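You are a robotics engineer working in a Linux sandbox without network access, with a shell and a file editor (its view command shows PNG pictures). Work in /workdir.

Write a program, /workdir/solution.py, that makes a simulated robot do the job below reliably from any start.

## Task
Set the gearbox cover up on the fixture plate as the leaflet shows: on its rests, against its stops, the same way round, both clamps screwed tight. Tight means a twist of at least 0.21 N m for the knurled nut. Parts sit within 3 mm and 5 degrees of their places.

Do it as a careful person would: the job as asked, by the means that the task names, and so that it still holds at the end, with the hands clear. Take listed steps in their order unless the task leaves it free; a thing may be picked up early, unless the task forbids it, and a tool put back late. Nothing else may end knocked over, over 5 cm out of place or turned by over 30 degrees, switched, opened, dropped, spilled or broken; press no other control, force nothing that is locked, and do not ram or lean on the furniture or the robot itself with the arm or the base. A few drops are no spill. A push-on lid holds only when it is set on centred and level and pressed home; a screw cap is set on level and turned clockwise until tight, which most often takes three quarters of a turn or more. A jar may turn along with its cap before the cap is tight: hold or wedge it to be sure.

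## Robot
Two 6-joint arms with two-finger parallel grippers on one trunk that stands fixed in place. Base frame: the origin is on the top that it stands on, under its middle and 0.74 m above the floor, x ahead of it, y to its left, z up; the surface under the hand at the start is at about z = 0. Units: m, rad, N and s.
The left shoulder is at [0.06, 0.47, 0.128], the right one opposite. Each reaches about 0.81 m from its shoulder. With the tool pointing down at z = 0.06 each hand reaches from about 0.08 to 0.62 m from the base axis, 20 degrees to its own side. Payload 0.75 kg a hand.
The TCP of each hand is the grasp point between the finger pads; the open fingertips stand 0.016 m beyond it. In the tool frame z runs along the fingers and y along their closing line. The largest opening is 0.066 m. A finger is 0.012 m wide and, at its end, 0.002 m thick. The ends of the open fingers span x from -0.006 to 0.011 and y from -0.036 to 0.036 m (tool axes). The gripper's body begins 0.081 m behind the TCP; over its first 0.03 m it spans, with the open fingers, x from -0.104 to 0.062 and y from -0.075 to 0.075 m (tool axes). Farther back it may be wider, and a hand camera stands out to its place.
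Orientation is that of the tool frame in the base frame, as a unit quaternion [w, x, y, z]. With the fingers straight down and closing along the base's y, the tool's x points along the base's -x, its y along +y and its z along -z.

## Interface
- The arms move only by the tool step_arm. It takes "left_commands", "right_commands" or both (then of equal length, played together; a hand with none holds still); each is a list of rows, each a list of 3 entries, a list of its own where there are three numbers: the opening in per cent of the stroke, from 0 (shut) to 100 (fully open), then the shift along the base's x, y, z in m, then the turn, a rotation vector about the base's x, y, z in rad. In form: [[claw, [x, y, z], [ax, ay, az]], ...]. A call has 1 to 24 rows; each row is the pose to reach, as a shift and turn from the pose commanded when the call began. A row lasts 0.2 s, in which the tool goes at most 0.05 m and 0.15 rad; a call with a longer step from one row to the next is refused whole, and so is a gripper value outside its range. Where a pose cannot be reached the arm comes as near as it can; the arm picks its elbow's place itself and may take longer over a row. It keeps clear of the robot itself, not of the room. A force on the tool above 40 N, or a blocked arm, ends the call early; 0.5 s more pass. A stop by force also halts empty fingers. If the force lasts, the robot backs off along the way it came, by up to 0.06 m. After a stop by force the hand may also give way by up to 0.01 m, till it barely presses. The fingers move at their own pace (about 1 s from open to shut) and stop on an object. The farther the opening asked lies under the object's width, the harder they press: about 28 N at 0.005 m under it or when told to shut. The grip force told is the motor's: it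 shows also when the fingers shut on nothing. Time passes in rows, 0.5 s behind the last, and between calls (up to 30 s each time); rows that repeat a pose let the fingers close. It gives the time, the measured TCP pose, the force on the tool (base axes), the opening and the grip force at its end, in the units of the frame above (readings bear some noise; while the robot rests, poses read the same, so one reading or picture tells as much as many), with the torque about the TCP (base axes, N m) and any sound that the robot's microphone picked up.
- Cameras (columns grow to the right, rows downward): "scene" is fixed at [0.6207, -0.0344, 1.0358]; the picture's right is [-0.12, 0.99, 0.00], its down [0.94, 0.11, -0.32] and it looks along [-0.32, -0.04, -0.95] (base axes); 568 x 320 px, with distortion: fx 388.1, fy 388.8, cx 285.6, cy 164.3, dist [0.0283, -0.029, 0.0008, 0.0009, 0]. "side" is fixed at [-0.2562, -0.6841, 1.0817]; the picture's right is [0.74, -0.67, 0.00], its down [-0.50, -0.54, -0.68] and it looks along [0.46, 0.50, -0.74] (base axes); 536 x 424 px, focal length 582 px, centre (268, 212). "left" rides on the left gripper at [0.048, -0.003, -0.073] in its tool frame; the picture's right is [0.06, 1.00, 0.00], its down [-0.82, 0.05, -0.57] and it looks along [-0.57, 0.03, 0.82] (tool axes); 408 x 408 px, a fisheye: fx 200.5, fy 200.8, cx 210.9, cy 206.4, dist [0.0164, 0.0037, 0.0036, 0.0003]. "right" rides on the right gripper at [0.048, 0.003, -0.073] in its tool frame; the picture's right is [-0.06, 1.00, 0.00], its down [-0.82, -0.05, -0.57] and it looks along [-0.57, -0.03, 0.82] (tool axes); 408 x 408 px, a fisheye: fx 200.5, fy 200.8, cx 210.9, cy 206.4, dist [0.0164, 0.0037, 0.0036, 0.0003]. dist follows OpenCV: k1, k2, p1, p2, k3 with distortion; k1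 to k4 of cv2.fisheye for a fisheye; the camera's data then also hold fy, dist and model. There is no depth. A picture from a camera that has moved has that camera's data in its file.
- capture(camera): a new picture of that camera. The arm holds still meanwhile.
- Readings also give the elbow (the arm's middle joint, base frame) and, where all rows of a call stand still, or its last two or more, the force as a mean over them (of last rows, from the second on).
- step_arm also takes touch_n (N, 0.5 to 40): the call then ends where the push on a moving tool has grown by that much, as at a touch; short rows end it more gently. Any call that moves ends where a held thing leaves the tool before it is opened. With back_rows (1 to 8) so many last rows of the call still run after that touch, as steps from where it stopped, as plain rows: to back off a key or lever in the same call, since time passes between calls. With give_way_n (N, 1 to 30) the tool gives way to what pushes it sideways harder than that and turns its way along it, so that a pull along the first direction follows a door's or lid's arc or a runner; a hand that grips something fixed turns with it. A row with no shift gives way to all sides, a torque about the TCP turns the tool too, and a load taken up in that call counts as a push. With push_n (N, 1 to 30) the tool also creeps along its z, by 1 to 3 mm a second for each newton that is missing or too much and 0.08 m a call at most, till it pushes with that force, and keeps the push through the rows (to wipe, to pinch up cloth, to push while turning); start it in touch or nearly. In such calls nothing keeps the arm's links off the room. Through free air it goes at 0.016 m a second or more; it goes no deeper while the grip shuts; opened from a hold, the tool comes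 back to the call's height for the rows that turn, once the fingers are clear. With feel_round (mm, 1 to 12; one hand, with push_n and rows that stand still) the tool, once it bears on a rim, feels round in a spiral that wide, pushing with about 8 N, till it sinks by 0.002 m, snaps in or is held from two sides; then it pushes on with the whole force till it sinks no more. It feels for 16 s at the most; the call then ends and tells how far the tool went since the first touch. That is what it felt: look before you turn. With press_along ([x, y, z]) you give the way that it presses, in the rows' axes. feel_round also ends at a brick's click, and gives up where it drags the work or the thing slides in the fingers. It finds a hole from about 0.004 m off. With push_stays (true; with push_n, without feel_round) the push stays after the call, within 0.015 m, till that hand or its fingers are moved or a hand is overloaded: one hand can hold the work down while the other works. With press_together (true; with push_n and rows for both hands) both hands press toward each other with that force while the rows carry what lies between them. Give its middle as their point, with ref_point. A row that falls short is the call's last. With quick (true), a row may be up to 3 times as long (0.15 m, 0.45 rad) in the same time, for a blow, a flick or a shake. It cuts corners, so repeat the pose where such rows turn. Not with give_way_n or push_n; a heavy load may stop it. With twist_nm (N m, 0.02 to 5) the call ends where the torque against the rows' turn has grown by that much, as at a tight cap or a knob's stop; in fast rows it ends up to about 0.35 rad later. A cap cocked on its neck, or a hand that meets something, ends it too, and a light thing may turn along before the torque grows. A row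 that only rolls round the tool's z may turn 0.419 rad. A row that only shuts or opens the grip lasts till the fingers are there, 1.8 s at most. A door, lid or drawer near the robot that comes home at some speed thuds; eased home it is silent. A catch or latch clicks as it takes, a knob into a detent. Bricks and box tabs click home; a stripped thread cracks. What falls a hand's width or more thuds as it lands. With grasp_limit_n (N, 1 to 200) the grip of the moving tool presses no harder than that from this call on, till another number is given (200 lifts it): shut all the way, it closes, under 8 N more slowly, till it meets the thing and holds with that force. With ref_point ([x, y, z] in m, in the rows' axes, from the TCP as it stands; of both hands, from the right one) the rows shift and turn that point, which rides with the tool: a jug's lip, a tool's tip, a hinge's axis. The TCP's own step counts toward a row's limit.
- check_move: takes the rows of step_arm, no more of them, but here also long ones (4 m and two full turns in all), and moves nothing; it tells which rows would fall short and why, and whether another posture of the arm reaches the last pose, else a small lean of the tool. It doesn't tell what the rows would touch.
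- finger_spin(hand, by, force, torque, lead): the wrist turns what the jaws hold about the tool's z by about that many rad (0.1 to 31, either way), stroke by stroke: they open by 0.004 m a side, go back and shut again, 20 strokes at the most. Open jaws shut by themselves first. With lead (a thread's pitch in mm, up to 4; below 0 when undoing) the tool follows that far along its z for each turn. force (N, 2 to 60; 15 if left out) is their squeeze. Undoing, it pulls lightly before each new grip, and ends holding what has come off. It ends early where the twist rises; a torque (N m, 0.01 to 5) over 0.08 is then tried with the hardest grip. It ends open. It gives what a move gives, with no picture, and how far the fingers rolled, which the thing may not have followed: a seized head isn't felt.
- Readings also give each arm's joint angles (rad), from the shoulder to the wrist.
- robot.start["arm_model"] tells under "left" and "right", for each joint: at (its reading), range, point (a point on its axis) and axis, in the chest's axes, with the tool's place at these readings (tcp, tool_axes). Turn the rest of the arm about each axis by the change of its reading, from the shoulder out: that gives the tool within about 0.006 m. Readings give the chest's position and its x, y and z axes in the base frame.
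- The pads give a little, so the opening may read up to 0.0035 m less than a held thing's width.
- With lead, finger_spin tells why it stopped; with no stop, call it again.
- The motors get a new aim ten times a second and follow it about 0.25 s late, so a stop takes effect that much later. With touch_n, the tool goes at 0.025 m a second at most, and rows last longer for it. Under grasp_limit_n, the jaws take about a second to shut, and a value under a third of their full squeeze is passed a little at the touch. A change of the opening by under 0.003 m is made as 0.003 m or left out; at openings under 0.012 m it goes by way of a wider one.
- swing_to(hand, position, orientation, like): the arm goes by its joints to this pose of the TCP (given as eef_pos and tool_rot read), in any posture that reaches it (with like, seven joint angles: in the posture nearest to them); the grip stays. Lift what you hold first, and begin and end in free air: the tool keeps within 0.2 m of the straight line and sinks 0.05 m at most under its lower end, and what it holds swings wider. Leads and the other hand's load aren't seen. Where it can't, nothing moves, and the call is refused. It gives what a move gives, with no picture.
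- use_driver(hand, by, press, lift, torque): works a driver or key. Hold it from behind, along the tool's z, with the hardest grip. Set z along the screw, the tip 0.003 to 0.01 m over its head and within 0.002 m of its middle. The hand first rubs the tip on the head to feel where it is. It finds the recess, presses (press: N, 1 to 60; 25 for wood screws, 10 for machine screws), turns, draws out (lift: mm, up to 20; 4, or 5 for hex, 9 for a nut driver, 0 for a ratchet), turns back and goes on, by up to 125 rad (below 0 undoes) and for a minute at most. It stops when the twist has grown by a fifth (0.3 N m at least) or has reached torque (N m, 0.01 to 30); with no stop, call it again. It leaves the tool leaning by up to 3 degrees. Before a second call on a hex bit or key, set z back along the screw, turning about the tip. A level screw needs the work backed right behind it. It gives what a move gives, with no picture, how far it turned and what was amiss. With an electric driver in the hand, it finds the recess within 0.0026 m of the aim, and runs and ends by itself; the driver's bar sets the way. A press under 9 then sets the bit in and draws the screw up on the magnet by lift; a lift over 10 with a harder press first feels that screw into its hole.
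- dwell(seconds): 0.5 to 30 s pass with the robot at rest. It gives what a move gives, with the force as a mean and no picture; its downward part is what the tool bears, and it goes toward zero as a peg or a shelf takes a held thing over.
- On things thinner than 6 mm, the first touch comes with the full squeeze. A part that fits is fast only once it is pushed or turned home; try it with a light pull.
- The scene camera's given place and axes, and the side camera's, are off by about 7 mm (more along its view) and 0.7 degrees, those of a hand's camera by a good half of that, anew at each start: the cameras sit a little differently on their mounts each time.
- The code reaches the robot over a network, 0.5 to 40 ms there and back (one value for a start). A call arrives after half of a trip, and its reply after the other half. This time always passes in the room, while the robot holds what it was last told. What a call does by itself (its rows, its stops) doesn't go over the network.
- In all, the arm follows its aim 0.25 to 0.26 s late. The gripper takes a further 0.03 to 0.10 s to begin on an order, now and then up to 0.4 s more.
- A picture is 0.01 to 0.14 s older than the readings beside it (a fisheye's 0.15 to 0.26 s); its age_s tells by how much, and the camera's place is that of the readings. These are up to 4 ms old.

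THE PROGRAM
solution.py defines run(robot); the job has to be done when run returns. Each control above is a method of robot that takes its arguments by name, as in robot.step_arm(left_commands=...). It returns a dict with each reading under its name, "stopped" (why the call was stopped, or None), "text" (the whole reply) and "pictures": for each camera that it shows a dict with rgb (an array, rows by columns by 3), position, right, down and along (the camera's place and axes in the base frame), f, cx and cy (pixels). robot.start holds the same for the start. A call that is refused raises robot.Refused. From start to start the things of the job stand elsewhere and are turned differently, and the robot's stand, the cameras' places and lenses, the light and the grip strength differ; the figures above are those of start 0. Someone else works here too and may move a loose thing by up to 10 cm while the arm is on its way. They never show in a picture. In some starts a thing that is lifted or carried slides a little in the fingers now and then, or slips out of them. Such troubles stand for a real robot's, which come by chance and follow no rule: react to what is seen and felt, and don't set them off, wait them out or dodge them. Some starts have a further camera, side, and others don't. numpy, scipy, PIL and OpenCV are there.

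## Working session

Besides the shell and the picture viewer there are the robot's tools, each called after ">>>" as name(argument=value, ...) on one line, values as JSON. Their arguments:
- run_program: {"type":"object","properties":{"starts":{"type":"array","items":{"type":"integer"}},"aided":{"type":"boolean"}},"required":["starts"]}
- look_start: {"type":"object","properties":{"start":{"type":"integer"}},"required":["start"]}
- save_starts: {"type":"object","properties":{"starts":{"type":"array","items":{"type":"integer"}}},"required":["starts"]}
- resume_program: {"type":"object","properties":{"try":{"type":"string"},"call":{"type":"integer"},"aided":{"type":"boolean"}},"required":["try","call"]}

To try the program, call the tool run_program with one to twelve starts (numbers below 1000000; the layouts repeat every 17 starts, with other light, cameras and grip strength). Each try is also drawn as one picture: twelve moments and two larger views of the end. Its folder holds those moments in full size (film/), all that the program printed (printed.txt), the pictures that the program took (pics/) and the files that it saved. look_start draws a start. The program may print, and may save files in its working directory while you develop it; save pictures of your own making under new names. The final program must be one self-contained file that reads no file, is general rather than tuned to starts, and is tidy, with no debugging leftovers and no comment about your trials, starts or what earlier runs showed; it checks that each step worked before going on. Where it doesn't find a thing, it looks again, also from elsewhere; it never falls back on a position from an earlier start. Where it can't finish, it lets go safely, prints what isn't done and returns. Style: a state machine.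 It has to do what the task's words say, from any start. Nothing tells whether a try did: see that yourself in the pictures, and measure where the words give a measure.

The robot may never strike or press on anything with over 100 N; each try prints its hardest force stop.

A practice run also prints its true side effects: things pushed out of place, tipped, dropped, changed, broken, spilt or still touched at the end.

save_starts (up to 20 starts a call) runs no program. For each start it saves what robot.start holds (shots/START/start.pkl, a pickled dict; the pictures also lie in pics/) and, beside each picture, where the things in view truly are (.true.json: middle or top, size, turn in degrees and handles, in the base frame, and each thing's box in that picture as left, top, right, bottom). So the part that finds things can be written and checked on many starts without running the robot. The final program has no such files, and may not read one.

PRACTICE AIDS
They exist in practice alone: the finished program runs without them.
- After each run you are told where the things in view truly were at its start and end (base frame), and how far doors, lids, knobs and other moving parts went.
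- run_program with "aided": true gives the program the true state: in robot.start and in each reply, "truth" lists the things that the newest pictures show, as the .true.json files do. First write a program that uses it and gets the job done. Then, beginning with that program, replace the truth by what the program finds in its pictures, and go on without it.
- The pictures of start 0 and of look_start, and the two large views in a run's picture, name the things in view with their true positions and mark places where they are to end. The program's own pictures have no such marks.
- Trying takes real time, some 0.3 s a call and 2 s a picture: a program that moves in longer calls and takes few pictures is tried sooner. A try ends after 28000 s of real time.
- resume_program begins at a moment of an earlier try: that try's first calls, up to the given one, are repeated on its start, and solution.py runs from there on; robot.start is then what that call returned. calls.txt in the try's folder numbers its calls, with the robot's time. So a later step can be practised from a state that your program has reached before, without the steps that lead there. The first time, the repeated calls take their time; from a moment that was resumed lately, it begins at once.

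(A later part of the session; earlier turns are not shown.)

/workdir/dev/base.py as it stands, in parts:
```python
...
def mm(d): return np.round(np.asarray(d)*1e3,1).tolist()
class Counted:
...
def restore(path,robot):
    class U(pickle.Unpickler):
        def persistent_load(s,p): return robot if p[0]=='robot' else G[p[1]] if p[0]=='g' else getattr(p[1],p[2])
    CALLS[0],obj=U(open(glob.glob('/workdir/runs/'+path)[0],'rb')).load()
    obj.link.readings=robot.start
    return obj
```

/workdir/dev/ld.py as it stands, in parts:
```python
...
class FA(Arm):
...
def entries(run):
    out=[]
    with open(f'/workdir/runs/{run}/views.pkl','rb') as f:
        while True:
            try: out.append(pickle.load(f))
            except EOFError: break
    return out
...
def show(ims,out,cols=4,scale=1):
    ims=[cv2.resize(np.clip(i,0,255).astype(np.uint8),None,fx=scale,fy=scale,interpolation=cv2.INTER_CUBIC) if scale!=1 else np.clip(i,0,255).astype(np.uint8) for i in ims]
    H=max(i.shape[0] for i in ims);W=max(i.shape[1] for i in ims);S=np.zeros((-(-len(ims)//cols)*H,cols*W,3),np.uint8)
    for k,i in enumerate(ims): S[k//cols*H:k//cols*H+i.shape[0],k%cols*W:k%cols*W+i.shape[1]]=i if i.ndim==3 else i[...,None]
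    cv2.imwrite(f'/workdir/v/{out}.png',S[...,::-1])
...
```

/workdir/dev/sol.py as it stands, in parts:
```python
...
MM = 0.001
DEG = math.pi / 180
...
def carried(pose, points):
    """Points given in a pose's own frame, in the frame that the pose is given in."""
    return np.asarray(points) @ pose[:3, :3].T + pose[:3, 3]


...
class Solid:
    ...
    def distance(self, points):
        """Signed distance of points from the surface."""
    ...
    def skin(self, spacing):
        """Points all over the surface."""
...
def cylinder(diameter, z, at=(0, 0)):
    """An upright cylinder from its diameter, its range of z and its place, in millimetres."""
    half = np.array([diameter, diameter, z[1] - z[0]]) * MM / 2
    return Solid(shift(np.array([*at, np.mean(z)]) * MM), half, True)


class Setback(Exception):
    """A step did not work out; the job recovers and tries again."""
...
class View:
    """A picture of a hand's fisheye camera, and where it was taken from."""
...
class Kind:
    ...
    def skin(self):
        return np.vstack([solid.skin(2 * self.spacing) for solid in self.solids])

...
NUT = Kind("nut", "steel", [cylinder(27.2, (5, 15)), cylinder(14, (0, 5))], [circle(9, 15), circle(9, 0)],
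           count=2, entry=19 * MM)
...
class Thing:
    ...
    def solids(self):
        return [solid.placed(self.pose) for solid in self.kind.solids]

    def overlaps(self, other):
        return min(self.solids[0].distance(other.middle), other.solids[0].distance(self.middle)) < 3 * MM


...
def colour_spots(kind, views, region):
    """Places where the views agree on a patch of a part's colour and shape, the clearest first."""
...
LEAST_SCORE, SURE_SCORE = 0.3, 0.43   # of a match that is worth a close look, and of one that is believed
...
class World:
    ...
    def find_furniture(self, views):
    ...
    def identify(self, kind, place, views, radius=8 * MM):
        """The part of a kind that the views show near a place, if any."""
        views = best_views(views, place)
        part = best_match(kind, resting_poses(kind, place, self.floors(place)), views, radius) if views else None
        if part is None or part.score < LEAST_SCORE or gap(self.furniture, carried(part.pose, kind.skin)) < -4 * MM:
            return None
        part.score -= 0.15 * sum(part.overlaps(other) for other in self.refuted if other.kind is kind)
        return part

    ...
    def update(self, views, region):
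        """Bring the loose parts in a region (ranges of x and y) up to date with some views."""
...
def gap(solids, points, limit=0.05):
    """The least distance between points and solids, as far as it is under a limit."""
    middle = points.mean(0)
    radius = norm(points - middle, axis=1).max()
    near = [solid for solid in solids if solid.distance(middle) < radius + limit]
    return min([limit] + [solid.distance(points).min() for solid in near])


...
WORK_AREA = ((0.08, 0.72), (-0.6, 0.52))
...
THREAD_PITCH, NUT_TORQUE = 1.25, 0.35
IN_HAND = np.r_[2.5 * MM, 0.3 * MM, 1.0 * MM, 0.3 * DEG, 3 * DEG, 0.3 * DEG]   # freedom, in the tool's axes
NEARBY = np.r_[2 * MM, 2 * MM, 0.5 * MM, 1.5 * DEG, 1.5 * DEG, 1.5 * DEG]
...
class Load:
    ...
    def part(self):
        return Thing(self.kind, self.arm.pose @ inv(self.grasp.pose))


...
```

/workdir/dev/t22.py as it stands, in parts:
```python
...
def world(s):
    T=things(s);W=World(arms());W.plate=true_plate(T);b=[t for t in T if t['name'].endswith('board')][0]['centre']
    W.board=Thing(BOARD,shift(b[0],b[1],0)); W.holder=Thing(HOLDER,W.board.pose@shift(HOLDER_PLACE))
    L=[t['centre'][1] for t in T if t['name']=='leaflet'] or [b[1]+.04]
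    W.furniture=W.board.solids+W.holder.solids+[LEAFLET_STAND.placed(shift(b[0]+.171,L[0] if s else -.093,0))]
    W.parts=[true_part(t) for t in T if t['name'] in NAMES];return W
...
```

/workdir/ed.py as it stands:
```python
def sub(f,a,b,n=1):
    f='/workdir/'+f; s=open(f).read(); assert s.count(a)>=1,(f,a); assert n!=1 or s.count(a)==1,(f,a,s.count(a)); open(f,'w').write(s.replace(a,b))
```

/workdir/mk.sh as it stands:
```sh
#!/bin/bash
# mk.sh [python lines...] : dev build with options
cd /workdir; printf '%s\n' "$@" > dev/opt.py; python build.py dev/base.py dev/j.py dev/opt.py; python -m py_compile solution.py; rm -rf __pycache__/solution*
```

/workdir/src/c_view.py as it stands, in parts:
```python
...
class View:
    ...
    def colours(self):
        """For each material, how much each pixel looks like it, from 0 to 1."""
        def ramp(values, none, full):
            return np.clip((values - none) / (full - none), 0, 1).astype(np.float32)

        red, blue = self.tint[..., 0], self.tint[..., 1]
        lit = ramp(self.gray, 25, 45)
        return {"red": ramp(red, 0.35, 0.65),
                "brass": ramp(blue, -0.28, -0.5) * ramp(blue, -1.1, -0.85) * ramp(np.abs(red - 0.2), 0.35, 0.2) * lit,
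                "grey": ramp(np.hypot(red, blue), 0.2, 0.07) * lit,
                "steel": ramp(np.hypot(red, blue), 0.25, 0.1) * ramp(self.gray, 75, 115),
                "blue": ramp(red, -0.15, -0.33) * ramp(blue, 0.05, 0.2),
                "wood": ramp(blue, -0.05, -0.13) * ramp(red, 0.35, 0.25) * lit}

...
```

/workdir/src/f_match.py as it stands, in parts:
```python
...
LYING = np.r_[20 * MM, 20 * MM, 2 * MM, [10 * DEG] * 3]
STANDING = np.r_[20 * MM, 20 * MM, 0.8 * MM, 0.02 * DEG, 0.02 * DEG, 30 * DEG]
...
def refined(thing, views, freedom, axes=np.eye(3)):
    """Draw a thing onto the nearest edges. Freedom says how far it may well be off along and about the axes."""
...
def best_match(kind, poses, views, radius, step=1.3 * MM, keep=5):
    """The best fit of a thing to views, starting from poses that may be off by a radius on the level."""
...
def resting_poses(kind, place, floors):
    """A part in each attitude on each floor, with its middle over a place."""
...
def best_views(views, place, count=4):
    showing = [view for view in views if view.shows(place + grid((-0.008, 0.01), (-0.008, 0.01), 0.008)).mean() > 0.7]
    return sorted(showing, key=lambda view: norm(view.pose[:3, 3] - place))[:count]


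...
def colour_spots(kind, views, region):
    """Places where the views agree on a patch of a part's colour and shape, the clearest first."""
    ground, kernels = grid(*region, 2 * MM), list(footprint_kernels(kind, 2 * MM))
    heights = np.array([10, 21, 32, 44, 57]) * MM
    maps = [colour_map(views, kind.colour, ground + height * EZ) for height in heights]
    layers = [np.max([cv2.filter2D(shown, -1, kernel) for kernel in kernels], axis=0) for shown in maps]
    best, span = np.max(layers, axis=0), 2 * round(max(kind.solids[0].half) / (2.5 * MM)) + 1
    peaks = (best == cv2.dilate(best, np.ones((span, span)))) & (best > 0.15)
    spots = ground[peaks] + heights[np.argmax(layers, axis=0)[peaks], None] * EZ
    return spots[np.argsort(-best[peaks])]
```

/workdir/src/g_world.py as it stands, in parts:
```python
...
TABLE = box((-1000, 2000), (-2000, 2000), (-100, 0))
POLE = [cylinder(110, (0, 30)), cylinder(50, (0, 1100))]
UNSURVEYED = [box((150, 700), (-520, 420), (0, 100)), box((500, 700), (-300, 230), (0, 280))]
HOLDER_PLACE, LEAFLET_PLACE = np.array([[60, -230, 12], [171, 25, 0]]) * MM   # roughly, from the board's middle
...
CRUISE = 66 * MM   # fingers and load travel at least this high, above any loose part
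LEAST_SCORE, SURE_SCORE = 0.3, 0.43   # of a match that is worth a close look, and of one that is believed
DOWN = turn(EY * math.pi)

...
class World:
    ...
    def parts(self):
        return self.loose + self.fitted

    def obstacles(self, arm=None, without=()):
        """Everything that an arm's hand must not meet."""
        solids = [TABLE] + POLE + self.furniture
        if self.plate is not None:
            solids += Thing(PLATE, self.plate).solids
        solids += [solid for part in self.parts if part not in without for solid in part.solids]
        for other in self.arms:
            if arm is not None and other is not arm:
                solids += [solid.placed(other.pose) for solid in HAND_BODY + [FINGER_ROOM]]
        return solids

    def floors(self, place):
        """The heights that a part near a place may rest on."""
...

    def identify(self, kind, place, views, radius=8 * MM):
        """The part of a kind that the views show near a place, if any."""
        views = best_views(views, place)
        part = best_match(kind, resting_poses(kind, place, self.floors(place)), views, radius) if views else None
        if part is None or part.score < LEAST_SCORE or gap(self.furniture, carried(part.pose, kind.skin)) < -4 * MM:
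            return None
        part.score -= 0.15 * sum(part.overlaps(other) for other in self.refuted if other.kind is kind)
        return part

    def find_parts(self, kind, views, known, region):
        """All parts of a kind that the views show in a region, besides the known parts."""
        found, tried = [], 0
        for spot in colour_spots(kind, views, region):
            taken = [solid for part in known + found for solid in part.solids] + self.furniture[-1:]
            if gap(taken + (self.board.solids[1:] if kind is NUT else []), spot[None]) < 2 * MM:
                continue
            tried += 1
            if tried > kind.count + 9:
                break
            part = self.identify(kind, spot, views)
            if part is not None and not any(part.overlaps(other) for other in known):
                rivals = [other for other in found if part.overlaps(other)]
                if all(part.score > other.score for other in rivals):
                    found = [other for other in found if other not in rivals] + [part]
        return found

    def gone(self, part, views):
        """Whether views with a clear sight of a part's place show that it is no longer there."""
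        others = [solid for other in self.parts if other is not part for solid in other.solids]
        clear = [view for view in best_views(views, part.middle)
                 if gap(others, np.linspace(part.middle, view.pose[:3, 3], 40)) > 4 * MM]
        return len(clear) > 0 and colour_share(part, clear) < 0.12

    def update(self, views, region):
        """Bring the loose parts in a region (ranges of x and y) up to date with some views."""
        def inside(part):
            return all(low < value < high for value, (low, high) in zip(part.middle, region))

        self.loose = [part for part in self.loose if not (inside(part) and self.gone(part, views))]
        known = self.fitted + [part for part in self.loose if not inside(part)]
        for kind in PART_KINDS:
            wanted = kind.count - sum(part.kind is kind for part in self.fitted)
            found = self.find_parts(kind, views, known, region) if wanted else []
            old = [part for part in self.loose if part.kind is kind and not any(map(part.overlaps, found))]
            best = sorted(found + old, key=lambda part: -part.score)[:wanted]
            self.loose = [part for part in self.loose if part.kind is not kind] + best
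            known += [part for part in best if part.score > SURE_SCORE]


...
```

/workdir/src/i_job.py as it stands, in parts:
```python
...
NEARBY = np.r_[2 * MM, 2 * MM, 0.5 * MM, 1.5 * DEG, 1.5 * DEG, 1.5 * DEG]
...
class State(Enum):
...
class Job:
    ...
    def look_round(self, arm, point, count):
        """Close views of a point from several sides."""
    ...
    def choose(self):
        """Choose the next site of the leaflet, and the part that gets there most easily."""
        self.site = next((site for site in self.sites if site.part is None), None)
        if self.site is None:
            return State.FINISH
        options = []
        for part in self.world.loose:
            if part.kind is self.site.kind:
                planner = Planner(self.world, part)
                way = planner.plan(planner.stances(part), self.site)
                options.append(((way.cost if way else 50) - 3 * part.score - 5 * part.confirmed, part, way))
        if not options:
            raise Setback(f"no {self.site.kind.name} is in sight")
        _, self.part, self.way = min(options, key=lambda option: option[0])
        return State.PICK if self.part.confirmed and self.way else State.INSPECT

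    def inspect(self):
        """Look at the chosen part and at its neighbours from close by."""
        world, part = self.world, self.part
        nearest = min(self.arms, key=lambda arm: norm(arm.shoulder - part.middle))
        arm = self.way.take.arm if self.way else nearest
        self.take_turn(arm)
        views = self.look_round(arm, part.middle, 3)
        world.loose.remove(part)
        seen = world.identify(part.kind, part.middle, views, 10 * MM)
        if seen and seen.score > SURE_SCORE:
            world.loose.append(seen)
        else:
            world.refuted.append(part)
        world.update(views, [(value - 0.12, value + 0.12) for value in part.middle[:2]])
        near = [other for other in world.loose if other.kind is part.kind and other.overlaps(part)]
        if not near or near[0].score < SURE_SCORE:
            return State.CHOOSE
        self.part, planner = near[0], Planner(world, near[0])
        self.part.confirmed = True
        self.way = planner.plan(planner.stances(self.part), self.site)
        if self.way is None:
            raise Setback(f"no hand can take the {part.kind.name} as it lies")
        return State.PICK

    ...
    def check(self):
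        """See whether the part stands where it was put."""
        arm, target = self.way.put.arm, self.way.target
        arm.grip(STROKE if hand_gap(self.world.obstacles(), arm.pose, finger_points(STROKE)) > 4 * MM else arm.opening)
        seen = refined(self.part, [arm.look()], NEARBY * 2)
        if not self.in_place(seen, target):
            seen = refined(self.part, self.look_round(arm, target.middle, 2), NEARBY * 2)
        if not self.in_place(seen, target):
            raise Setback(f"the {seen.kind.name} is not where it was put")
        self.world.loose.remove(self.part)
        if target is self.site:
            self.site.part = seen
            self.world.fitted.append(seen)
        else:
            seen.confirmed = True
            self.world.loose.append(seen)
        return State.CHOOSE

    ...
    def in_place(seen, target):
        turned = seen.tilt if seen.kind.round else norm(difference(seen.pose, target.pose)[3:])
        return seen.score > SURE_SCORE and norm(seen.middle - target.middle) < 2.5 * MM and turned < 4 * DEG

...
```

```bash
cd /workdir; cat $(ls -d runs/*_start7 | tail -1)/log.txt
```

```text
    #90 in hand [1.3, -0.5, 11.9] change [0.0, -0.5, 0.4, -0.0, -0.1, -0.0] err[-0.1, 0.4, -0.4] t1/1
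#89 CARRY 0s cpu t=232 rest at C3 <- rest(302,184,30 t0 s0.80) L30>L30 site 0.6
    #92 in hand [1.6, 0.5, 12.3] change [0.3, 0.9, 0.4, -0.2, 0.1, -0.0] err[-1.7, -0.5, 0.6] t0/1
    #92+5 settle [1.1, -0.8, 3.1, -0.4, -0.2, -0.2]
    #97+1 lower aim 3 at [-1.1, -1.3, 8.8, -0.3, 0.1, -0.2] F [0.4, 0.6, 10.4]
    #98+4 settle [-0.5, 0.3, -0.3, 0.1, 0.2, 0.1]
    #102+1 lower aim 3 at [-0.8, -1.1, 4.5, -0.3, 0.1, -0.0] F [1.1, -1.7, 3.1]
    #103+1 lower aim -4 at [-1.5, -0.8, 0.4, -0.3, 0.2, -0.1] F [-3.1, 6.4, 7.9]
    #105+1 grip left 30 -> 30.6 
#90 PUT 0s cpu t=255 
    #107+1 grip left 66 -> 65.5 
    #109 in place True 0.61 [-0.8, 0.0, -0.3] tilt 0.2 
    #109 in place True 0.61 [-0.8, 0.0, -0.3] tilt 0.2 
#107 CHECK 0s cpu t=256 
#109 CHOOSE 0s cpu t=256 rest at C7 <- rest(367,240,30 t0 s0.73) L30>L30 site 1.6
#109 INSPECT 11s cpu t=270 rest at C7 <- rest(367,240,30 t0 s0.80) L30>L30 site 1.6 err[1.3, 0.6, 0.2] t0/0
    #118+1 grip left 30 -> 30.6 
    #119+1 settle [0.2, 0.5, -1.0, 0.2, -0.1, 0.1]
    #120+1 settle [-0.0, 0.3, -0.4, -0.1, -0.2, 0.4]
    #121+1 grip left 0 -> 14.5 
#115 PICK 0s cpu t=296 
    #124 in hand [2.0, 0.4, 12.3] change [-0.3, 0.4, 0.0, -0.1, 0.2, -0.0] err[1.5, 1.2, 0.7] t0/1
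#123 CARRY 0s cpu t=296 rest at C7 <- rest(367,240,30 t0 s0.80) L30>L30 site 1.1
    #126 in hand [2.0, -0.4, 12.4] change [0.0, -0.8, 0.1, -0.1, -0.1, -0.1] err[-0.8, -2.4, 1.5] t1/1
    #126+5 settle [0.6, -0.2, 1.2, -0.2, -0.1, -0.0]
    #131+1 lower aim 3 at [-1.0, -1.4, 5.4, -0.5, 0.0, -0.3] F [3.2, -4.5, 4.5]
    #132+1 lower aim -4 at [-0.7, -1.8, 1.0, -0.4, -0.3, -0.1] F [2.1, -5.6, 13.5]
    #134+1 grip left 30 -> 30.6 
#124 PUT 0s cpu t=313 
    #136+1 grip left 66 -> 66.0 
    #138 in place True 0.77 [0.8, -1.1, 0.0] tilt 0.4 
    #138 in place True 0.77 [0.8, -1.1, 0.0] tilt 0.4 
#136 CHECK 0s cpu t=315 
#138 CHOOSE 0s cpu t=315 rest at D5 <- rest(200,419,9 t66 s0.32) L30>L30 site 1.1
#138 INSPECT 12s cpu t=335 rest at D5 <- rest(200,419,9 t66 s0.32) L30>L30 site 1.1 err[-73.4, 280.2, -18.1] t66/0
#146 CHOOSE 0s cpu t=335 rest at D5 <- rest(200,424,9 t73 s0.15) None
#146 INSPECT 10s cpu t=358 rest at D5 <- rest(200,424,9 t73 s0.15) None err[-66.3, 281.9, -18.1] t73/0
#153 CHOOSE SETBACK 0s cpu t=358 rest at D5 <- rest(200,424,9 t73 s0.15) None
```

```bash
cd /workdir; python - <<'EOF'
from ed import sub
sub('src/g_world.py','''        if part is None or part.score < LEAST_SCORE or gap(self.furniture, carried(part.pose, kind.skin)) < -4 * MM:
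            return None
''','''        if part is None or part.score < LEAST_SCORE or gap(self.furniture, part.solids[0].skin(6 * MM)) < -4 * MM:
            return None
''')
sub('src/i_job.py','IN_HAND = np.r_[2.5 * MM, 0.3 * MM, 1.0 * MM, 0.3 * DEG, 3 * DEG, 0.3 * DEG]','IN_HAND = np.r_[2 * MM, 0.02 * MM, 0.6 * MM, 0.02 * DEG, 2 * DEG, 0.02 * DEG]')
EOF
python build.py -
cat > dev/rp.py <<'EOF'
# offline replay helpers for Job runs
import sol,glob,pickle,os,time
exec(open('/workdir/dev/base.py').read(),sol.__dict__)
from sol import *
from ld import FA,entries,show,draw
class NoRobot:
    start=None;Refused=Exception
def last(s): return os.path.basename(sorted(glob.glob(f'/workdir/runs/*_start{s}'))[-1])
def job_at(pat):
    j=restore(pat,Counted(NoRobot()));return j
def mk(e):
    a=FA(e['arm'],e['nominal'],e['offset'],e['mount'],e['width'],e['foot']);a.cast=e['cast']
    v=View(dict(e['pic'],rgb=cv2.imdecode(np.frombuffer(e['png'],np.uint8),1)),a);v.truth=e['truth'];v.tag=e['tag'];v.call=e['call'];v.arm=a
    return v
def views(run,lo=0,hi=1e9,tag=None): return [mk(e) for e in entries(run) if lo<e['call']<=hi and (tag is None or e['tag']==tag)]
def brief(p): return '%s(%d,%d,%d t%.0f s%.2f)'%(p.kind.name,*(p.middle*1e3),p.tilt/DEG,p.score)
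EOF
cd dev; cat > t23.py <<'EOF'
from rp import *
for r in ('011_start7','011_start1'):
    j=job_at(r+'/cp_*SURVEY.pkl');V=views(r,tag='SURVEY');W=j.world;t=time.time();W.find_furniture(V);print(time.time()-t);W.update(V,WORK_AREA);print(time.time()-t,' '.join(map(brief,W.loose)))
    if r.endswith('7'):
        print(mm(colour_spots(NUT,V,WORK_AREA)[:16]));p=np.array([.468,-.346,.022]);f=W.identify(NUT,p,V);print(f and brief(f))
        show([v.rgb[::-1,::-1] for v in V],'a',4)
EOF
python t23.py
```

```text
1.0241940021514893
28.858545064926147 cover(420,145,21 t0 s0.69) clamp(381,-275,58 t0 s0.80) clamp(382,-354,58 t0 s0.71) stop(333,26,38 t0 s0.87) stop(306,217,38 t0 s0.83) stop(407,257,37 t0 s0.80) rest(302,184,30 t0 s0.76) rest(367,240,29 t0 s0.66) rest(274,144,30 t0 s0.57) nut(384,-420,22 t0 s0.62) nut(235,518,12 t32 s0.46)
[[382.0, -418.0, 32.0], [350.0, -366.0, 21.0], [340.0, 200.0, 21.0], [342.0, 90.0, 21.0], [342.0, 146.0, 21.0], [244.0, 506.0, 57.0], [424.0, -184.0, 21.0], [348.0, -264.0, 21.0], [464.0, -346.0, 32.0], [234.0, 518.0, 32.0], [274.0, 200.0, 21.0], [388.0, -258.0, 57.0], [186.0, 142.0, 57.0], [274.0, 88.0, 21.0], [394.0, 196.0, 32.0], [508.0, -250.0, 57.0]]
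nut(468,-345,22 t0 s0.44)
1.0985584259033203
31.48588466644287 cover(473,196,20 t0 s0.63) clamp(433,-223,58 t0 s0.74) clamp(433,-304,58 t0 s0.70) stop(343,238,37 t0 s0.81) stop(459,-27,37 t0 s0.65) stop(404,312,38 t0 s0.57) rest(328,195,30 t0 s0.71) rest(328,165,30 t0 s0.66) rest(376,213,20 t88 s0.53) nut(396,-373,21 t0 s0.80) nut(326,-315,21 t0 s0.77)
```

View /workdir/v/a.png

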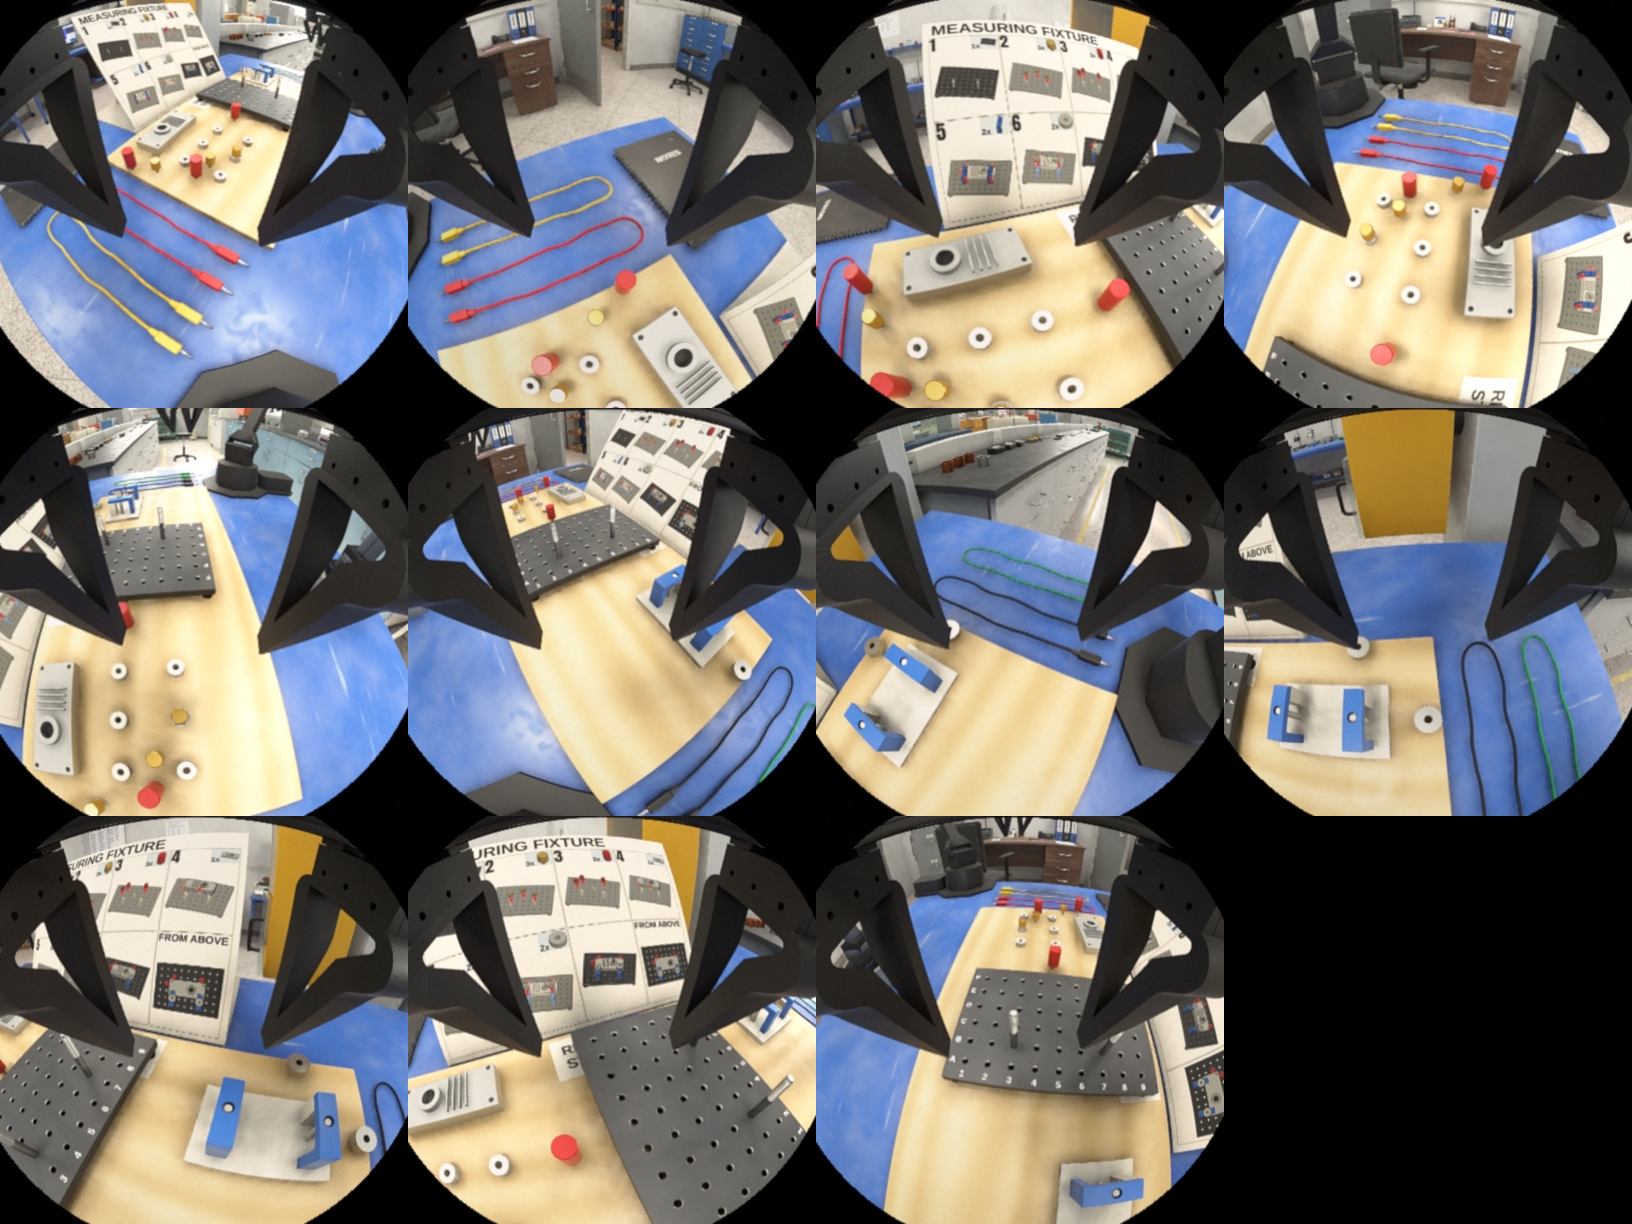

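```bash
cd /workdir; python - <<'EOF'
from ed import sub
s=open('src/g_world.py').read()
i=s.index('    def identify('); j=s.index('    def gone(')
s=s[:i]+'''    def identify(self, kind, place, views, radius=8 * MM):
        """The part of a kind that the views show near a place, if any."""
        views = best_views(views, place)
        part = best_match(kind, resting_poses(kind, place, self.floors(place)), views, radius) if views else None
        if part is None or part.score < LEAST_SCORE:
            return None
        return part if gap(self.furniture + STANDS, part.solids[0].skin(6 * MM)) > -4 * MM else None

    def credit(self, part):
        """How much to believe in a part: less far from the board, and where one was sought in vain."""
        return (part.score - 1.2 * self.board.solids[0].distance(part.middle)
                - 0.15 * sum(part.overlaps(other) for other in self.refuted if other.kind is part.kind))

    def find_parts(self, kind, views, known, region):
        """The parts of a kind that the views show in a region, besides the known parts."""
        found, tried = [], 0
        for spot, clearness in colour_spots(kind, views, region):
            sure = sum(part.kind is kind and part.score > GOOD_SCORE for part in known + found)
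            if tried > kind.count + 9 or (sure >= kind.count and clearness < 0.45):
                break
            taken = [solid for part in known + found for solid in part.solids] + self.furniture[-1:] + STANDS
            if gap(taken + (self.board.solids[1:] if kind is NUT else []), spot[None]) < 2 * MM:
                continue
            tried += 1
            part = self.identify(kind, spot, views)
            if part is not None and not any(part.overlaps(other) for other in known):
                rivals = [other for other in found if part.overlaps(other)]
                if all(part.score > other.score for other in rivals):
                    found = [other for other in found if other not in rivals] + [part]
        return found

'''+s[j:]
s=s.replace('''        known = self.fitted + [part for part in self.loose if not inside(part)]
''','''        known = self.fitted + [part for part in self.loose if not inside(part)]
        for part in filter(inside, self.loose):
            seen = refined(part, best_views(views, part.middle), STANDING if part.tilt < 2 * DEG else LYING)
            if seen.score > GOOD_SCORE:
                part.pose, part.score = seen.pose, seen.score
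                known.append(part)
''')
s=s.replace("best = sorted(found + old, key=lambda part: -part.score)[:wanted]","best = sorted(found + old, key=self.credit, reverse=True)[:wanted]")
s=s.replace("known += [part for part in best if part.score > SURE_SCORE]","known += [part for part in best if part.score > SURE_SCORE and part not in known]")
s=s.replace('''LEAST_SCORE, SURE_SCORE = 0.3, 0.43   # of a match that is worth a close look, and of one that is believed
''','''# Scores of a match that is worth a close look, that is believed after one, and that needs none.
LEAST_SCORE, SURE_SCORE, GOOD_SCORE = 0.3, 0.43, 0.62
''')
s=s.replace('''POLE = [cylinder(110, (0, 30)), cylinder(50, (0, 1100))]
''','''STANDS = [cylinder(110, (0, 30)), cylinder(50, (0, 1100))] + [   # of the scene camera and of the arms
    cylinder(diameter, (0, height), (60, y)) for diameter, height in ((205, 25), (130, 190)) for y in (-470, 470)]
''').replace("[TABLE] + POLE +","[TABLE] + STANDS +")
open('src/g_world.py','w').write(s)
sub('src/f_match.py','''    return spots[np.argsort(-best[peaks])]''','''    return sorted(zip(spots, best[peaks]), key=lambda entry: -entry[1])''')
sub('src/f_match.py','''"""Places where the views agree on a patch of a part's colour and shape, the clearest first."""''','''"""Places where the views agree on a patch of a part's colour and shape, each with its clearness."""''')
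sub('src/c_view.py','ramp(np.hypot(red, blue), 0.25, 0.1) * ramp(self.gray, 75, 115)','ramp(np.hypot(red, blue), 0.3, 0.12) * ramp(self.gray, 75, 110)')
sub('src/i_job.py','- 3 * part.score - 5 * part.confirmed, part, way))','- 6 * self.world.credit(part) - 5 * part.confirmed,\n                                part, way))')
sub('src/i_job.py','''        near = [other for other in world.loose if other.kind is part.kind and other.overlaps(part)]
        if not near or near[0].score < SURE_SCORE:
            return State.CHOOSE
''','''        near = [other for other in world.loose if other.kind is part.kind and other.overlaps(part)]
        if not near or near[0].score < SURE_SCORE:
            world.loose = [other for other in world.loose if other not in near]
            return State.CHOOSE
''')
sub('src/i_job.py','''        if not self.in_place(seen, target):
            seen = refined(self.part, self.look_round(arm, target.middle, 2), NEARBY * 2)
        if not self.in_place(seen, target):
            raise Setback(f"the {seen.kind.name} is not where it was put")
''','''        if not self.in_place(seen, target):
            seen = refined(self.part, self.look_round(arm, target.middle, 2), NEARBY * 2)
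            if not self.in_place(seen, target):
                raise Setback(f"the {seen.kind.name} is not where it was put")
''')
EOF
python build.py -; cd dev; sed -i '/endswith/,$d' t23.py; python t23.py; cd ..; ./mk.sh "UNTIL=lambda j:j.state in (State.TIGHTEN,State.RECOVER)"
```

```text
1.4451329708099365
21.966363430023193 cover(420,145,21 t0 s0.69) clamp(381,-275,58 t0 s0.80) clamp(382,-354,58 t0 s0.71) stop(333,26,38 t0 s0.87) stop(306,217,38 t0 s0.83) stop(407,257,37 t0 s0.80) rest(302,184,30 t0 s0.76) rest(367,240,29 t0 s0.66) rest(274,144,30 t0 s0.57) nut(384,-420,22 t0 s0.62) nut(468,-345,22 t0 s0.38)
1.165008306503296
24.860858917236328 cover(473,196,20 t0 s0.63) clamp(433,-223,58 t0 s0.74) clamp(433,-304,58 t0 s0.70) stop(343,238,37 t0 s0.81) stop(459,-27,37 t0 s0.65) stop(404,312,38 t0 s0.57) rest(328,195,30 t0 s0.71) rest(328,165,30 t0 s0.66) rest(376,213,20 t88 s0.53) nut(396,-373,21 t0 s0.80) nut(326,-315,21 t0 s0.77)
```

>>> run_program(starts=[7,1], aided=true)

```text
start 7: the program ran to its end; ended at 305 s after 157 calls; force stops 0; side effects: fixture rest0 is still touched; picture: runs/013_start7/film.png
truly, at the start (base frame, m): fixture plate middle [0.336, -0.098, 0.054], turned -2.0 degrees; rest button middle [0.304, 0.18, 0.025], turned 178.0 degrees; rest button middle [0.277, 0.14, 0.026], turned -90.0 degrees; rest button middle [0.37, 0.235, 0.025], turned 48.0 degrees; stop post middle [0.334, 0.022, 0.033], turned 61.0 degrees; stop post middle [0.41, 0.252, 0.033], turned 25.0 degrees; stop post middle [0.309, 0.213, 0.033], turned 105.0 degrees; cast gearbox cover middle [0.422, 0.14, 0.025], turned 93.0 degrees; heel clamp middle [0.38, -0.28, 0.041], turned -90.0 degrees; heel clamp middle [0.38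, -0.36, 0.041], turned -90.0 degrees; knurled nut middle [0.381, -0.425, 0.02], turned 8.0 degrees; knurled nut middle [0.466, -0.351, 0.02], turned 97.0 degrees; measuring fixture kit board middle [0.322, -0.09, 0.012], turned -90.0 degrees; clamp holder middle [0.382, -0.32, 0.036], turned -90.0 degrees; red test lead middle [0.356, 0.315, 0.003]; red banana plug middle [0.202, 0.295, 0.006], turned -90.0 degrees
truly, at the end (base frame, m): fixture plate middle [0.336, -0.098, 0.054], turned -2.0 degrees; rest button middle [0.291, -0.111, 0.047], turned -62.0 degrees; rest button middle [0.277, 0.14, 0.026], turned -90.0 degrees; rest button middle [0.37, 0.235, 0.025], turned 48.0 degrees; stop post middle [0.334, 0.022, 0.033], turned 61.0 degrees; stop post middle [0.41, 0.252, 0.033], turned 25.0 degrees; stop post middle [0.309, 0.213, 0.033], turned 105.0 degrees; cast gearbox cover middle [0.422, 0.14, 0.025], turned 93.0 degrees; heel clamp middle [0.38, -0.28, 0.041], turned -90.0 degrees; heel clamp middle [0.38, -0.36, 0.041], turned -90.0 degrees; knurled nut middle [0.381, -0.425, 0.02], turned 8.0 degrees; knurled nut middle [0.466, -0.351, 0.02], turned 97.0 degrees; measuring fixture kit board middle [0.322, -0.09, 0.012], turned -90.0 degrees; black banana plug middle [0.202, -0.475, 0.006], turned -90.0 degrees; clamp holder middle [0.382, -0.32, 0.036], turned -90.0 degrees; black banana plug middle [0.202, -0.515, 0.006], turned -90.0 degrees
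PUT: the rest does not find its way in

start 1: the program ran to its end; ended at 329 s after 157 calls; force stops 0; side effects: fixture rest1 is still touched; picture: runs/013_start1/film.png
truly, at the start (base frame, m): fixture plate middle [0.342, -0.04, 0.054], turned -90.0 degrees; rest button middle [0.378, 0.213, 0.02], turned -22.0 degrees; rest button middle [0.327, 0.19, 0.026], turned -90.0 degrees; rest button middle [0.327, 0.16, 0.025], turned -76.0 degrees; stop post middle [0.457, -0.033, 0.033], turned 34.0 degrees; stop post middle [0.342, 0.233, 0.033], turned 41.0 degrees; stop post middle [0.404, 0.307, 0.033], turned 70.0 degrees; cast gearbox cover middle [0.472, 0.19, 0.025], turned 93.0 degrees; heel clamp middle [0.43, -0.23, 0.041], turned -90.0 degrees; heel clamp middle [0.43, -0.31, 0.041], turned -90.0 degrees; knurled nut middle [0.322, -0.32, 0.02], turned -11.0 degrees; knurled nut middle [0.392, -0.379, 0.02], turned -27.0 degrees; measuring fixture kit board middle [0.372, -0.04, 0.012], turned -90.0 degrees; red banana plug middle [0.252, 0.345, 0.006], turned -90.0 degrees; red banana plug middle [0.252, 0.385, 0.006], turned -90.0 degrees; red test lead middle [0.406, 0.365, 0.003]
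truly, at the end (base frame, m): fixture plate middle [0.342, -0.035, 0.054], turned -91.0 degrees; rest button middle [0.378, 0.214, 0.02], turned -22.0 degrees; rest button middle [0.33, -0.085, 0.043], turned 121.0 degrees; rest button middle [0.33, 0.015, 0.037], turned -14.0 degrees; stop post middle [0.457, -0.032, 0.033], turned 34.0 degrees; stop post middle [0.342, 0.234, 0.033], turned 41.0 degrees; stop post middle [0.404, 0.308, 0.033], turned 70.0 degrees; cast gearbox cover middle [0.472, 0.191, 0.025], turned 93.0 degrees; heel clamp middle [0.43, -0.229, 0.041], turned -90.0 degrees; heel clamp middle [0.43, -0.309, 0.041], turned -90.0 degrees; knurled nut middle [0.322, -0.319, 0.02], turned -11.0 degrees; knurled nut middle [0.392, -0.378, 0.02], turned -27.0 degrees; measuring fixture kit board middle [0.372, -0.039, 0.012], turned -90.0 degrees; black banana plug middle [0.252, -0.425, 0.006], turned -90.0 degrees; clamp holder middle [0.432, -0.269, 0.036], turned -90.0 degrees; black banana plug middle [0.252, -0.465, 0.006], turned -90.0 degrees
PUT: the rest does not go down to its seat
```

```bash
cd /workdir; cat runs/013_start7/log.txt | cut -c1-170; cat runs/013_start1/log.txt | cut -c1-170
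```

```text
#0 CALIBRATE 4s cpu t=102 [-1.8, 0.3, 0.0, 0.0, 0.0, 0.7]
#49 SURVEY 25s cpu t=162 cover(419,145,21 t0 s0.59) clamp(381,-274,58 t0 s0.81) clamp(381,-354,58 t0 s0.72) stop(332,26,38 t0 s0.87) stop(305,218,38 t0 s0.80) stop(407,25
#74 CHOOSE 0s cpu t=162 rest at C3 <- rest(301,184,30 t0 s0.73) L30>L30 site 1.0
#74 INSPECT 6s cpu t=207 rest at C3 <- rest(301,184,30 t0 s0.80) L30>L30 site 1.0 err[1.7, 0.3, 0.6] t0/0
    #84+1 grip left 30 -> 29.9 
    #85+2 settle [0.4, 1.1, 0.3, 0.1, -0.1, 0.3]
    #87+1 settle [0.0, -0.6, -0.6, -0.0, -0.1, 0.2]
    #88+1 grip left 0 -> 14.5 
#82 PICK 0s cpu t=226 
    #91 in hand [0.9, -0.5, 12.4] change [0.4, -0.5, 0.4, -0.2, -0.2, 0.1] err[1.0, -0.6, 0.2] t0/1
#90 CARRY 0s cpu t=226 rest at C3 <- rest(301,184,30 t0 s0.80) L30>L30 site 0.5
    #93 in hand [-0.4, 0.4, 14.1] change [-1.4, 0.9, 1.7, -0.2, -0.1, 0.0] err[-1.7, 0.3, -1.3] t1/1
    #93+5 settle [0.4, 0.6, -0.1, -0.1, -0.4, 0.0]
    #98+1 lower aim 3 at [-0.3, -1.3, 7.6, -0.5, 0.1, -0.1] F [3.9, -3.4, 13.1]
    #99+5 settle [-1.5, 0.2, -0.0, 0.2, 0.2, -0.2]
    #104+1 lower aim 3 at [-0.5, -1.4, 7.0, -0.5, -0.3, -0.1] F [-0.6, 1.7, 8.9]
    #105+4 settle [-0.1, -0.2, 0.9, -0.1, 0.1, 0.0]
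    #109+1 lower aim 3 at [-1.1, 0.7, 7.1, -0.1, 0.0, -0.0] F [0.3, 3.9, 7.6]
    #110+5 settle [-1.8, 0.5, -1.2, 0.1, 0.2, -0.3]
    #115+1 lower aim 3 at [1.0, -1.9, 8.3, -0.9, -0.1, 0.3] F [5.1, -5.9, 9.5]
    #116+2 settle [-0.3, -0.1, 0.4, -0.1, 0.2, 0.0]
    #118+1 lower aim 3 at [-0.5, -0.6, 7.0, -0.3, -0.2, -0.2] F [3.9, -1.4, 10.0]
    #119+1 settle [-0.2, -0.6, 0.6, -0.2, -0.1, -0.2]
    #120+1 lower aim 3 at [1.1, -1.6, 8.2, -0.8, 0.1, 0.3] F [3.8, -5.1, 9.1]
    #121+3 settle [0.1, 0.0, 0.5, -0.0, 0.0, -0.2]
    #124+1 lower aim 3 at [0.1, -0.5, 8.1, -0.7, 0.1, 0.3] F [-1.9, 1.7, 4.5]
    #125+2 settle [-0.2, 0.0, -1.0, 0.2, 0.1, -0.1]
    #127+1 lower aim 3 at [0.2, 1.2, 6.7, -0.2, 0.4, -0.0] F [1.9, 1.0, 12.0]
    #128+2 settle [-0.3, 0.3, -0.1, -0.3, 0.1, 0.3]
    #130+1 lower aim 3 at [1.2, -1.2, 8.3, -0.7, 0.2, 0.1] F [4.7, -6.8, 12.7]
    #131+4 settle [-0.1, 0.1, -0.7, -0.0, -0.1, -0.2]
    #135+1 lower aim 3 at [0.3, -0.9, 6.9, -0.7, -0.1, -0.0] F [-3.0, 5.7, 6.1]
    #136+4 settle [-0.7, -0.1, 0.1, 0.2, -0.0, -0.1]
    #140+1 lower aim 3 at [-0.3, -3.0, 8.3, -0.8, -0.1, -0.0] F [3.4, -2.5, 10.5]
    #141+5 settle [-0.6, 0.1, -0.6, 0.1, 0.2, -0.1]
    #146+1 lower aim 3 at [0.6, -0.4, 8.3, -0.3, -0.1, 0.1] F [-2.3, 2.8, 5.4]
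    #147+5 settle [0.3, 0.2, 1.8, -0.1, -0.3, -0.2]
    #152+1 lower aim 3 at [-0.5, -0.6, 7.9, -0.3, -0.1, -0.4] F [-1.0, 4.6, 7.2]
    #153+3 settle [0.1, 0.1, -0.8, -0.0, 0.1, 0.0]
    #156+1 lower aim 3 at [-0.2, -1.0, 8.5, -0.5, -0.4, -0.3] F [-0.1, 1.3, 4.9]
#91 PUT SETBACK 0s cpu t=305 
#0 CALIBRATE 4s cpu t=109 [2.2, 2.5, 0.0, 0.0, 0.0, 0.4]
#51 SURVEY 27s cpu t=164 cover(473,196,20 t0 s0.62) clamp(433,-224,57 t0 s0.74) clamp(433,-304,57 t0 s0.71) stop(342,238,37 t0 s0.79) stop(459,-27,37 t0 s0.66) stop(404,3
#75 CHOOSE 2s cpu t=164 rest at C3 <- rest(328,165,30 t0 s0.75) L0>L0 site 0.1
#75 INSPECT 5s cpu t=213 rest at C3 <- rest(328,165,30 t0 s0.83) L0>L0 site 0.1 err[0.8, 0.2, 0.4] t0/0
    #85+1 grip left 30 -> 30.0 
    #86+1 settle [0.1, -0.9, -0.3, -0.0, 0.1, -0.2]
    #87+3 settle [-0.1, -0.2, 0.6, -0.2, -0.1, -0.1]
    #90+1 grip left 0 -> 14.5 
#83 PICK 0s cpu t=232 
    #93 in hand [0.7, 0.6, 12.1] change [-1.0, 0.6, -0.2, -0.1, 0.0, -0.0] err[1.8, -0.1, 0.3] t0/0
#92 CARRY 0s cpu t=232 rest at C3 <- rest(328,165,30 t0 s0.83) L0>L0 site 0.1
    #95 in hand [1.8, 0.6, 11.8] change [1.0, -0.0, -0.3, -0.0, 0.0, 0.0] err[-0.6, 0.3, 3.5] t1/0
    #95+5 settle [-0.1, -0.9, 0.1, 0.1, 0.0, 0.0]
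    #100+1 lower aim 3 at [-0.5, -0.2, 4.8, -0.2, -0.1, -0.3] F [1.7, -2.2, 4.6]
    #101+1 lower aim -4 at [-0.6, -0.3, 2.8, -0.3, -0.1, -0.4] F [0.6, -1.9, 12.4]
    #103+1 grip left 30 -> 30.4 
#93 PUT 0s cpu t=248 
    #105+1 grip left 66 -> 65.3 
    #107 in place True 0.54 [0.6, -0.0, 0.0] tilt 0.5 
#105 CHECK 0s cpu t=249 
#107 CHOOSE 2s cpu t=249 rest at C7 <- rest(328,195,30 t0 s0.77) L30>L30 site 1.9
#107 INSPECT 5s cpu t=266 rest at C7 <- rest(328,194,30 t0 s0.71) L30>L30 site 1.9 err[0.8, 0.0, -0.3] t0/0
    #116+1 grip left 30 -> 30.4 
    #117+2 settle [-0.4, 0.7, -1.1, 0.1, -0.0, -0.1]
    #119+1 settle [0.2, 0.5, -0.1, 0.2, 0.1, 0.0]
    #120+1 grip left 0 -> 14.5 
#114 PICK 0s cpu t=285 
    #123 in hand [0.7, 0.4, 11.3] change [-0.2, 0.4, -0.2, -0.1, -0.1, 0.0] err[1.2, -0.4, 0.2] t0/0
#122 CARRY 0s cpu t=285 rest at C7 <- rest(328,194,30 t0 s0.71) L30>L30 site 1.9
    #126 in hand [1.0, 2.0, 11.5] change [0.3, 1.6, 0.2, -0.0, 0.1, -0.1] err[-0.2, -2.9, -0.0] t1/1
    #126+5 settle [7.3, 2.1, 3.2, -0.3, -0.5, 0.6]
    #131+1 lower aim 3 at [-1.8, -3.5, 9.1, -0.8, -0.5, -0.5] F [-0.4, -8.9, 16.2]
    #132+5 settle [3.0, 3.2, 3.5, 0.4, -0.0, 0.1]
    #137+1 lower aim 3 at [-2.5, -3.8, 9.3, -0.1, -0.4, -0.9] F [-6.2, -9.3, 14.2]
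    #138+5 settle [1.9, 1.0, 3.0, 0.2, -0.3, 0.1]
    #143+1 lower aim 3 at [0.3, -1.4, 7.8, -0.4, -0.7, -0.2] F [-6.8, -6.0, 8.5]
    #144+5 settle [0.5, -0.9, 0.3, -0.5, 0.1, -0.2]
    #149+1 lower aim 3 at [2.5, 0.3, 8.5, -0.1, -0.6, -0.2] F [-1.7, -16.6, 14.2]
    #150+5 settle [0.7, -2.8, 1.3, -0.9, 0.1, 0.1]
    #155+1 lower aim 3 at [4.9, 2.1, 6.0, -0.2, -0.1, 0.3] F [-7.0, 7.1, 2.7]
    #156+1 lower aim -4 at [2.0, 1.5, 4.2, 0.2, -0.6, -0.3] F [-1.0, 1.1, 10.9]
#123 PUT SETBACK 0s cpu t=329 
```

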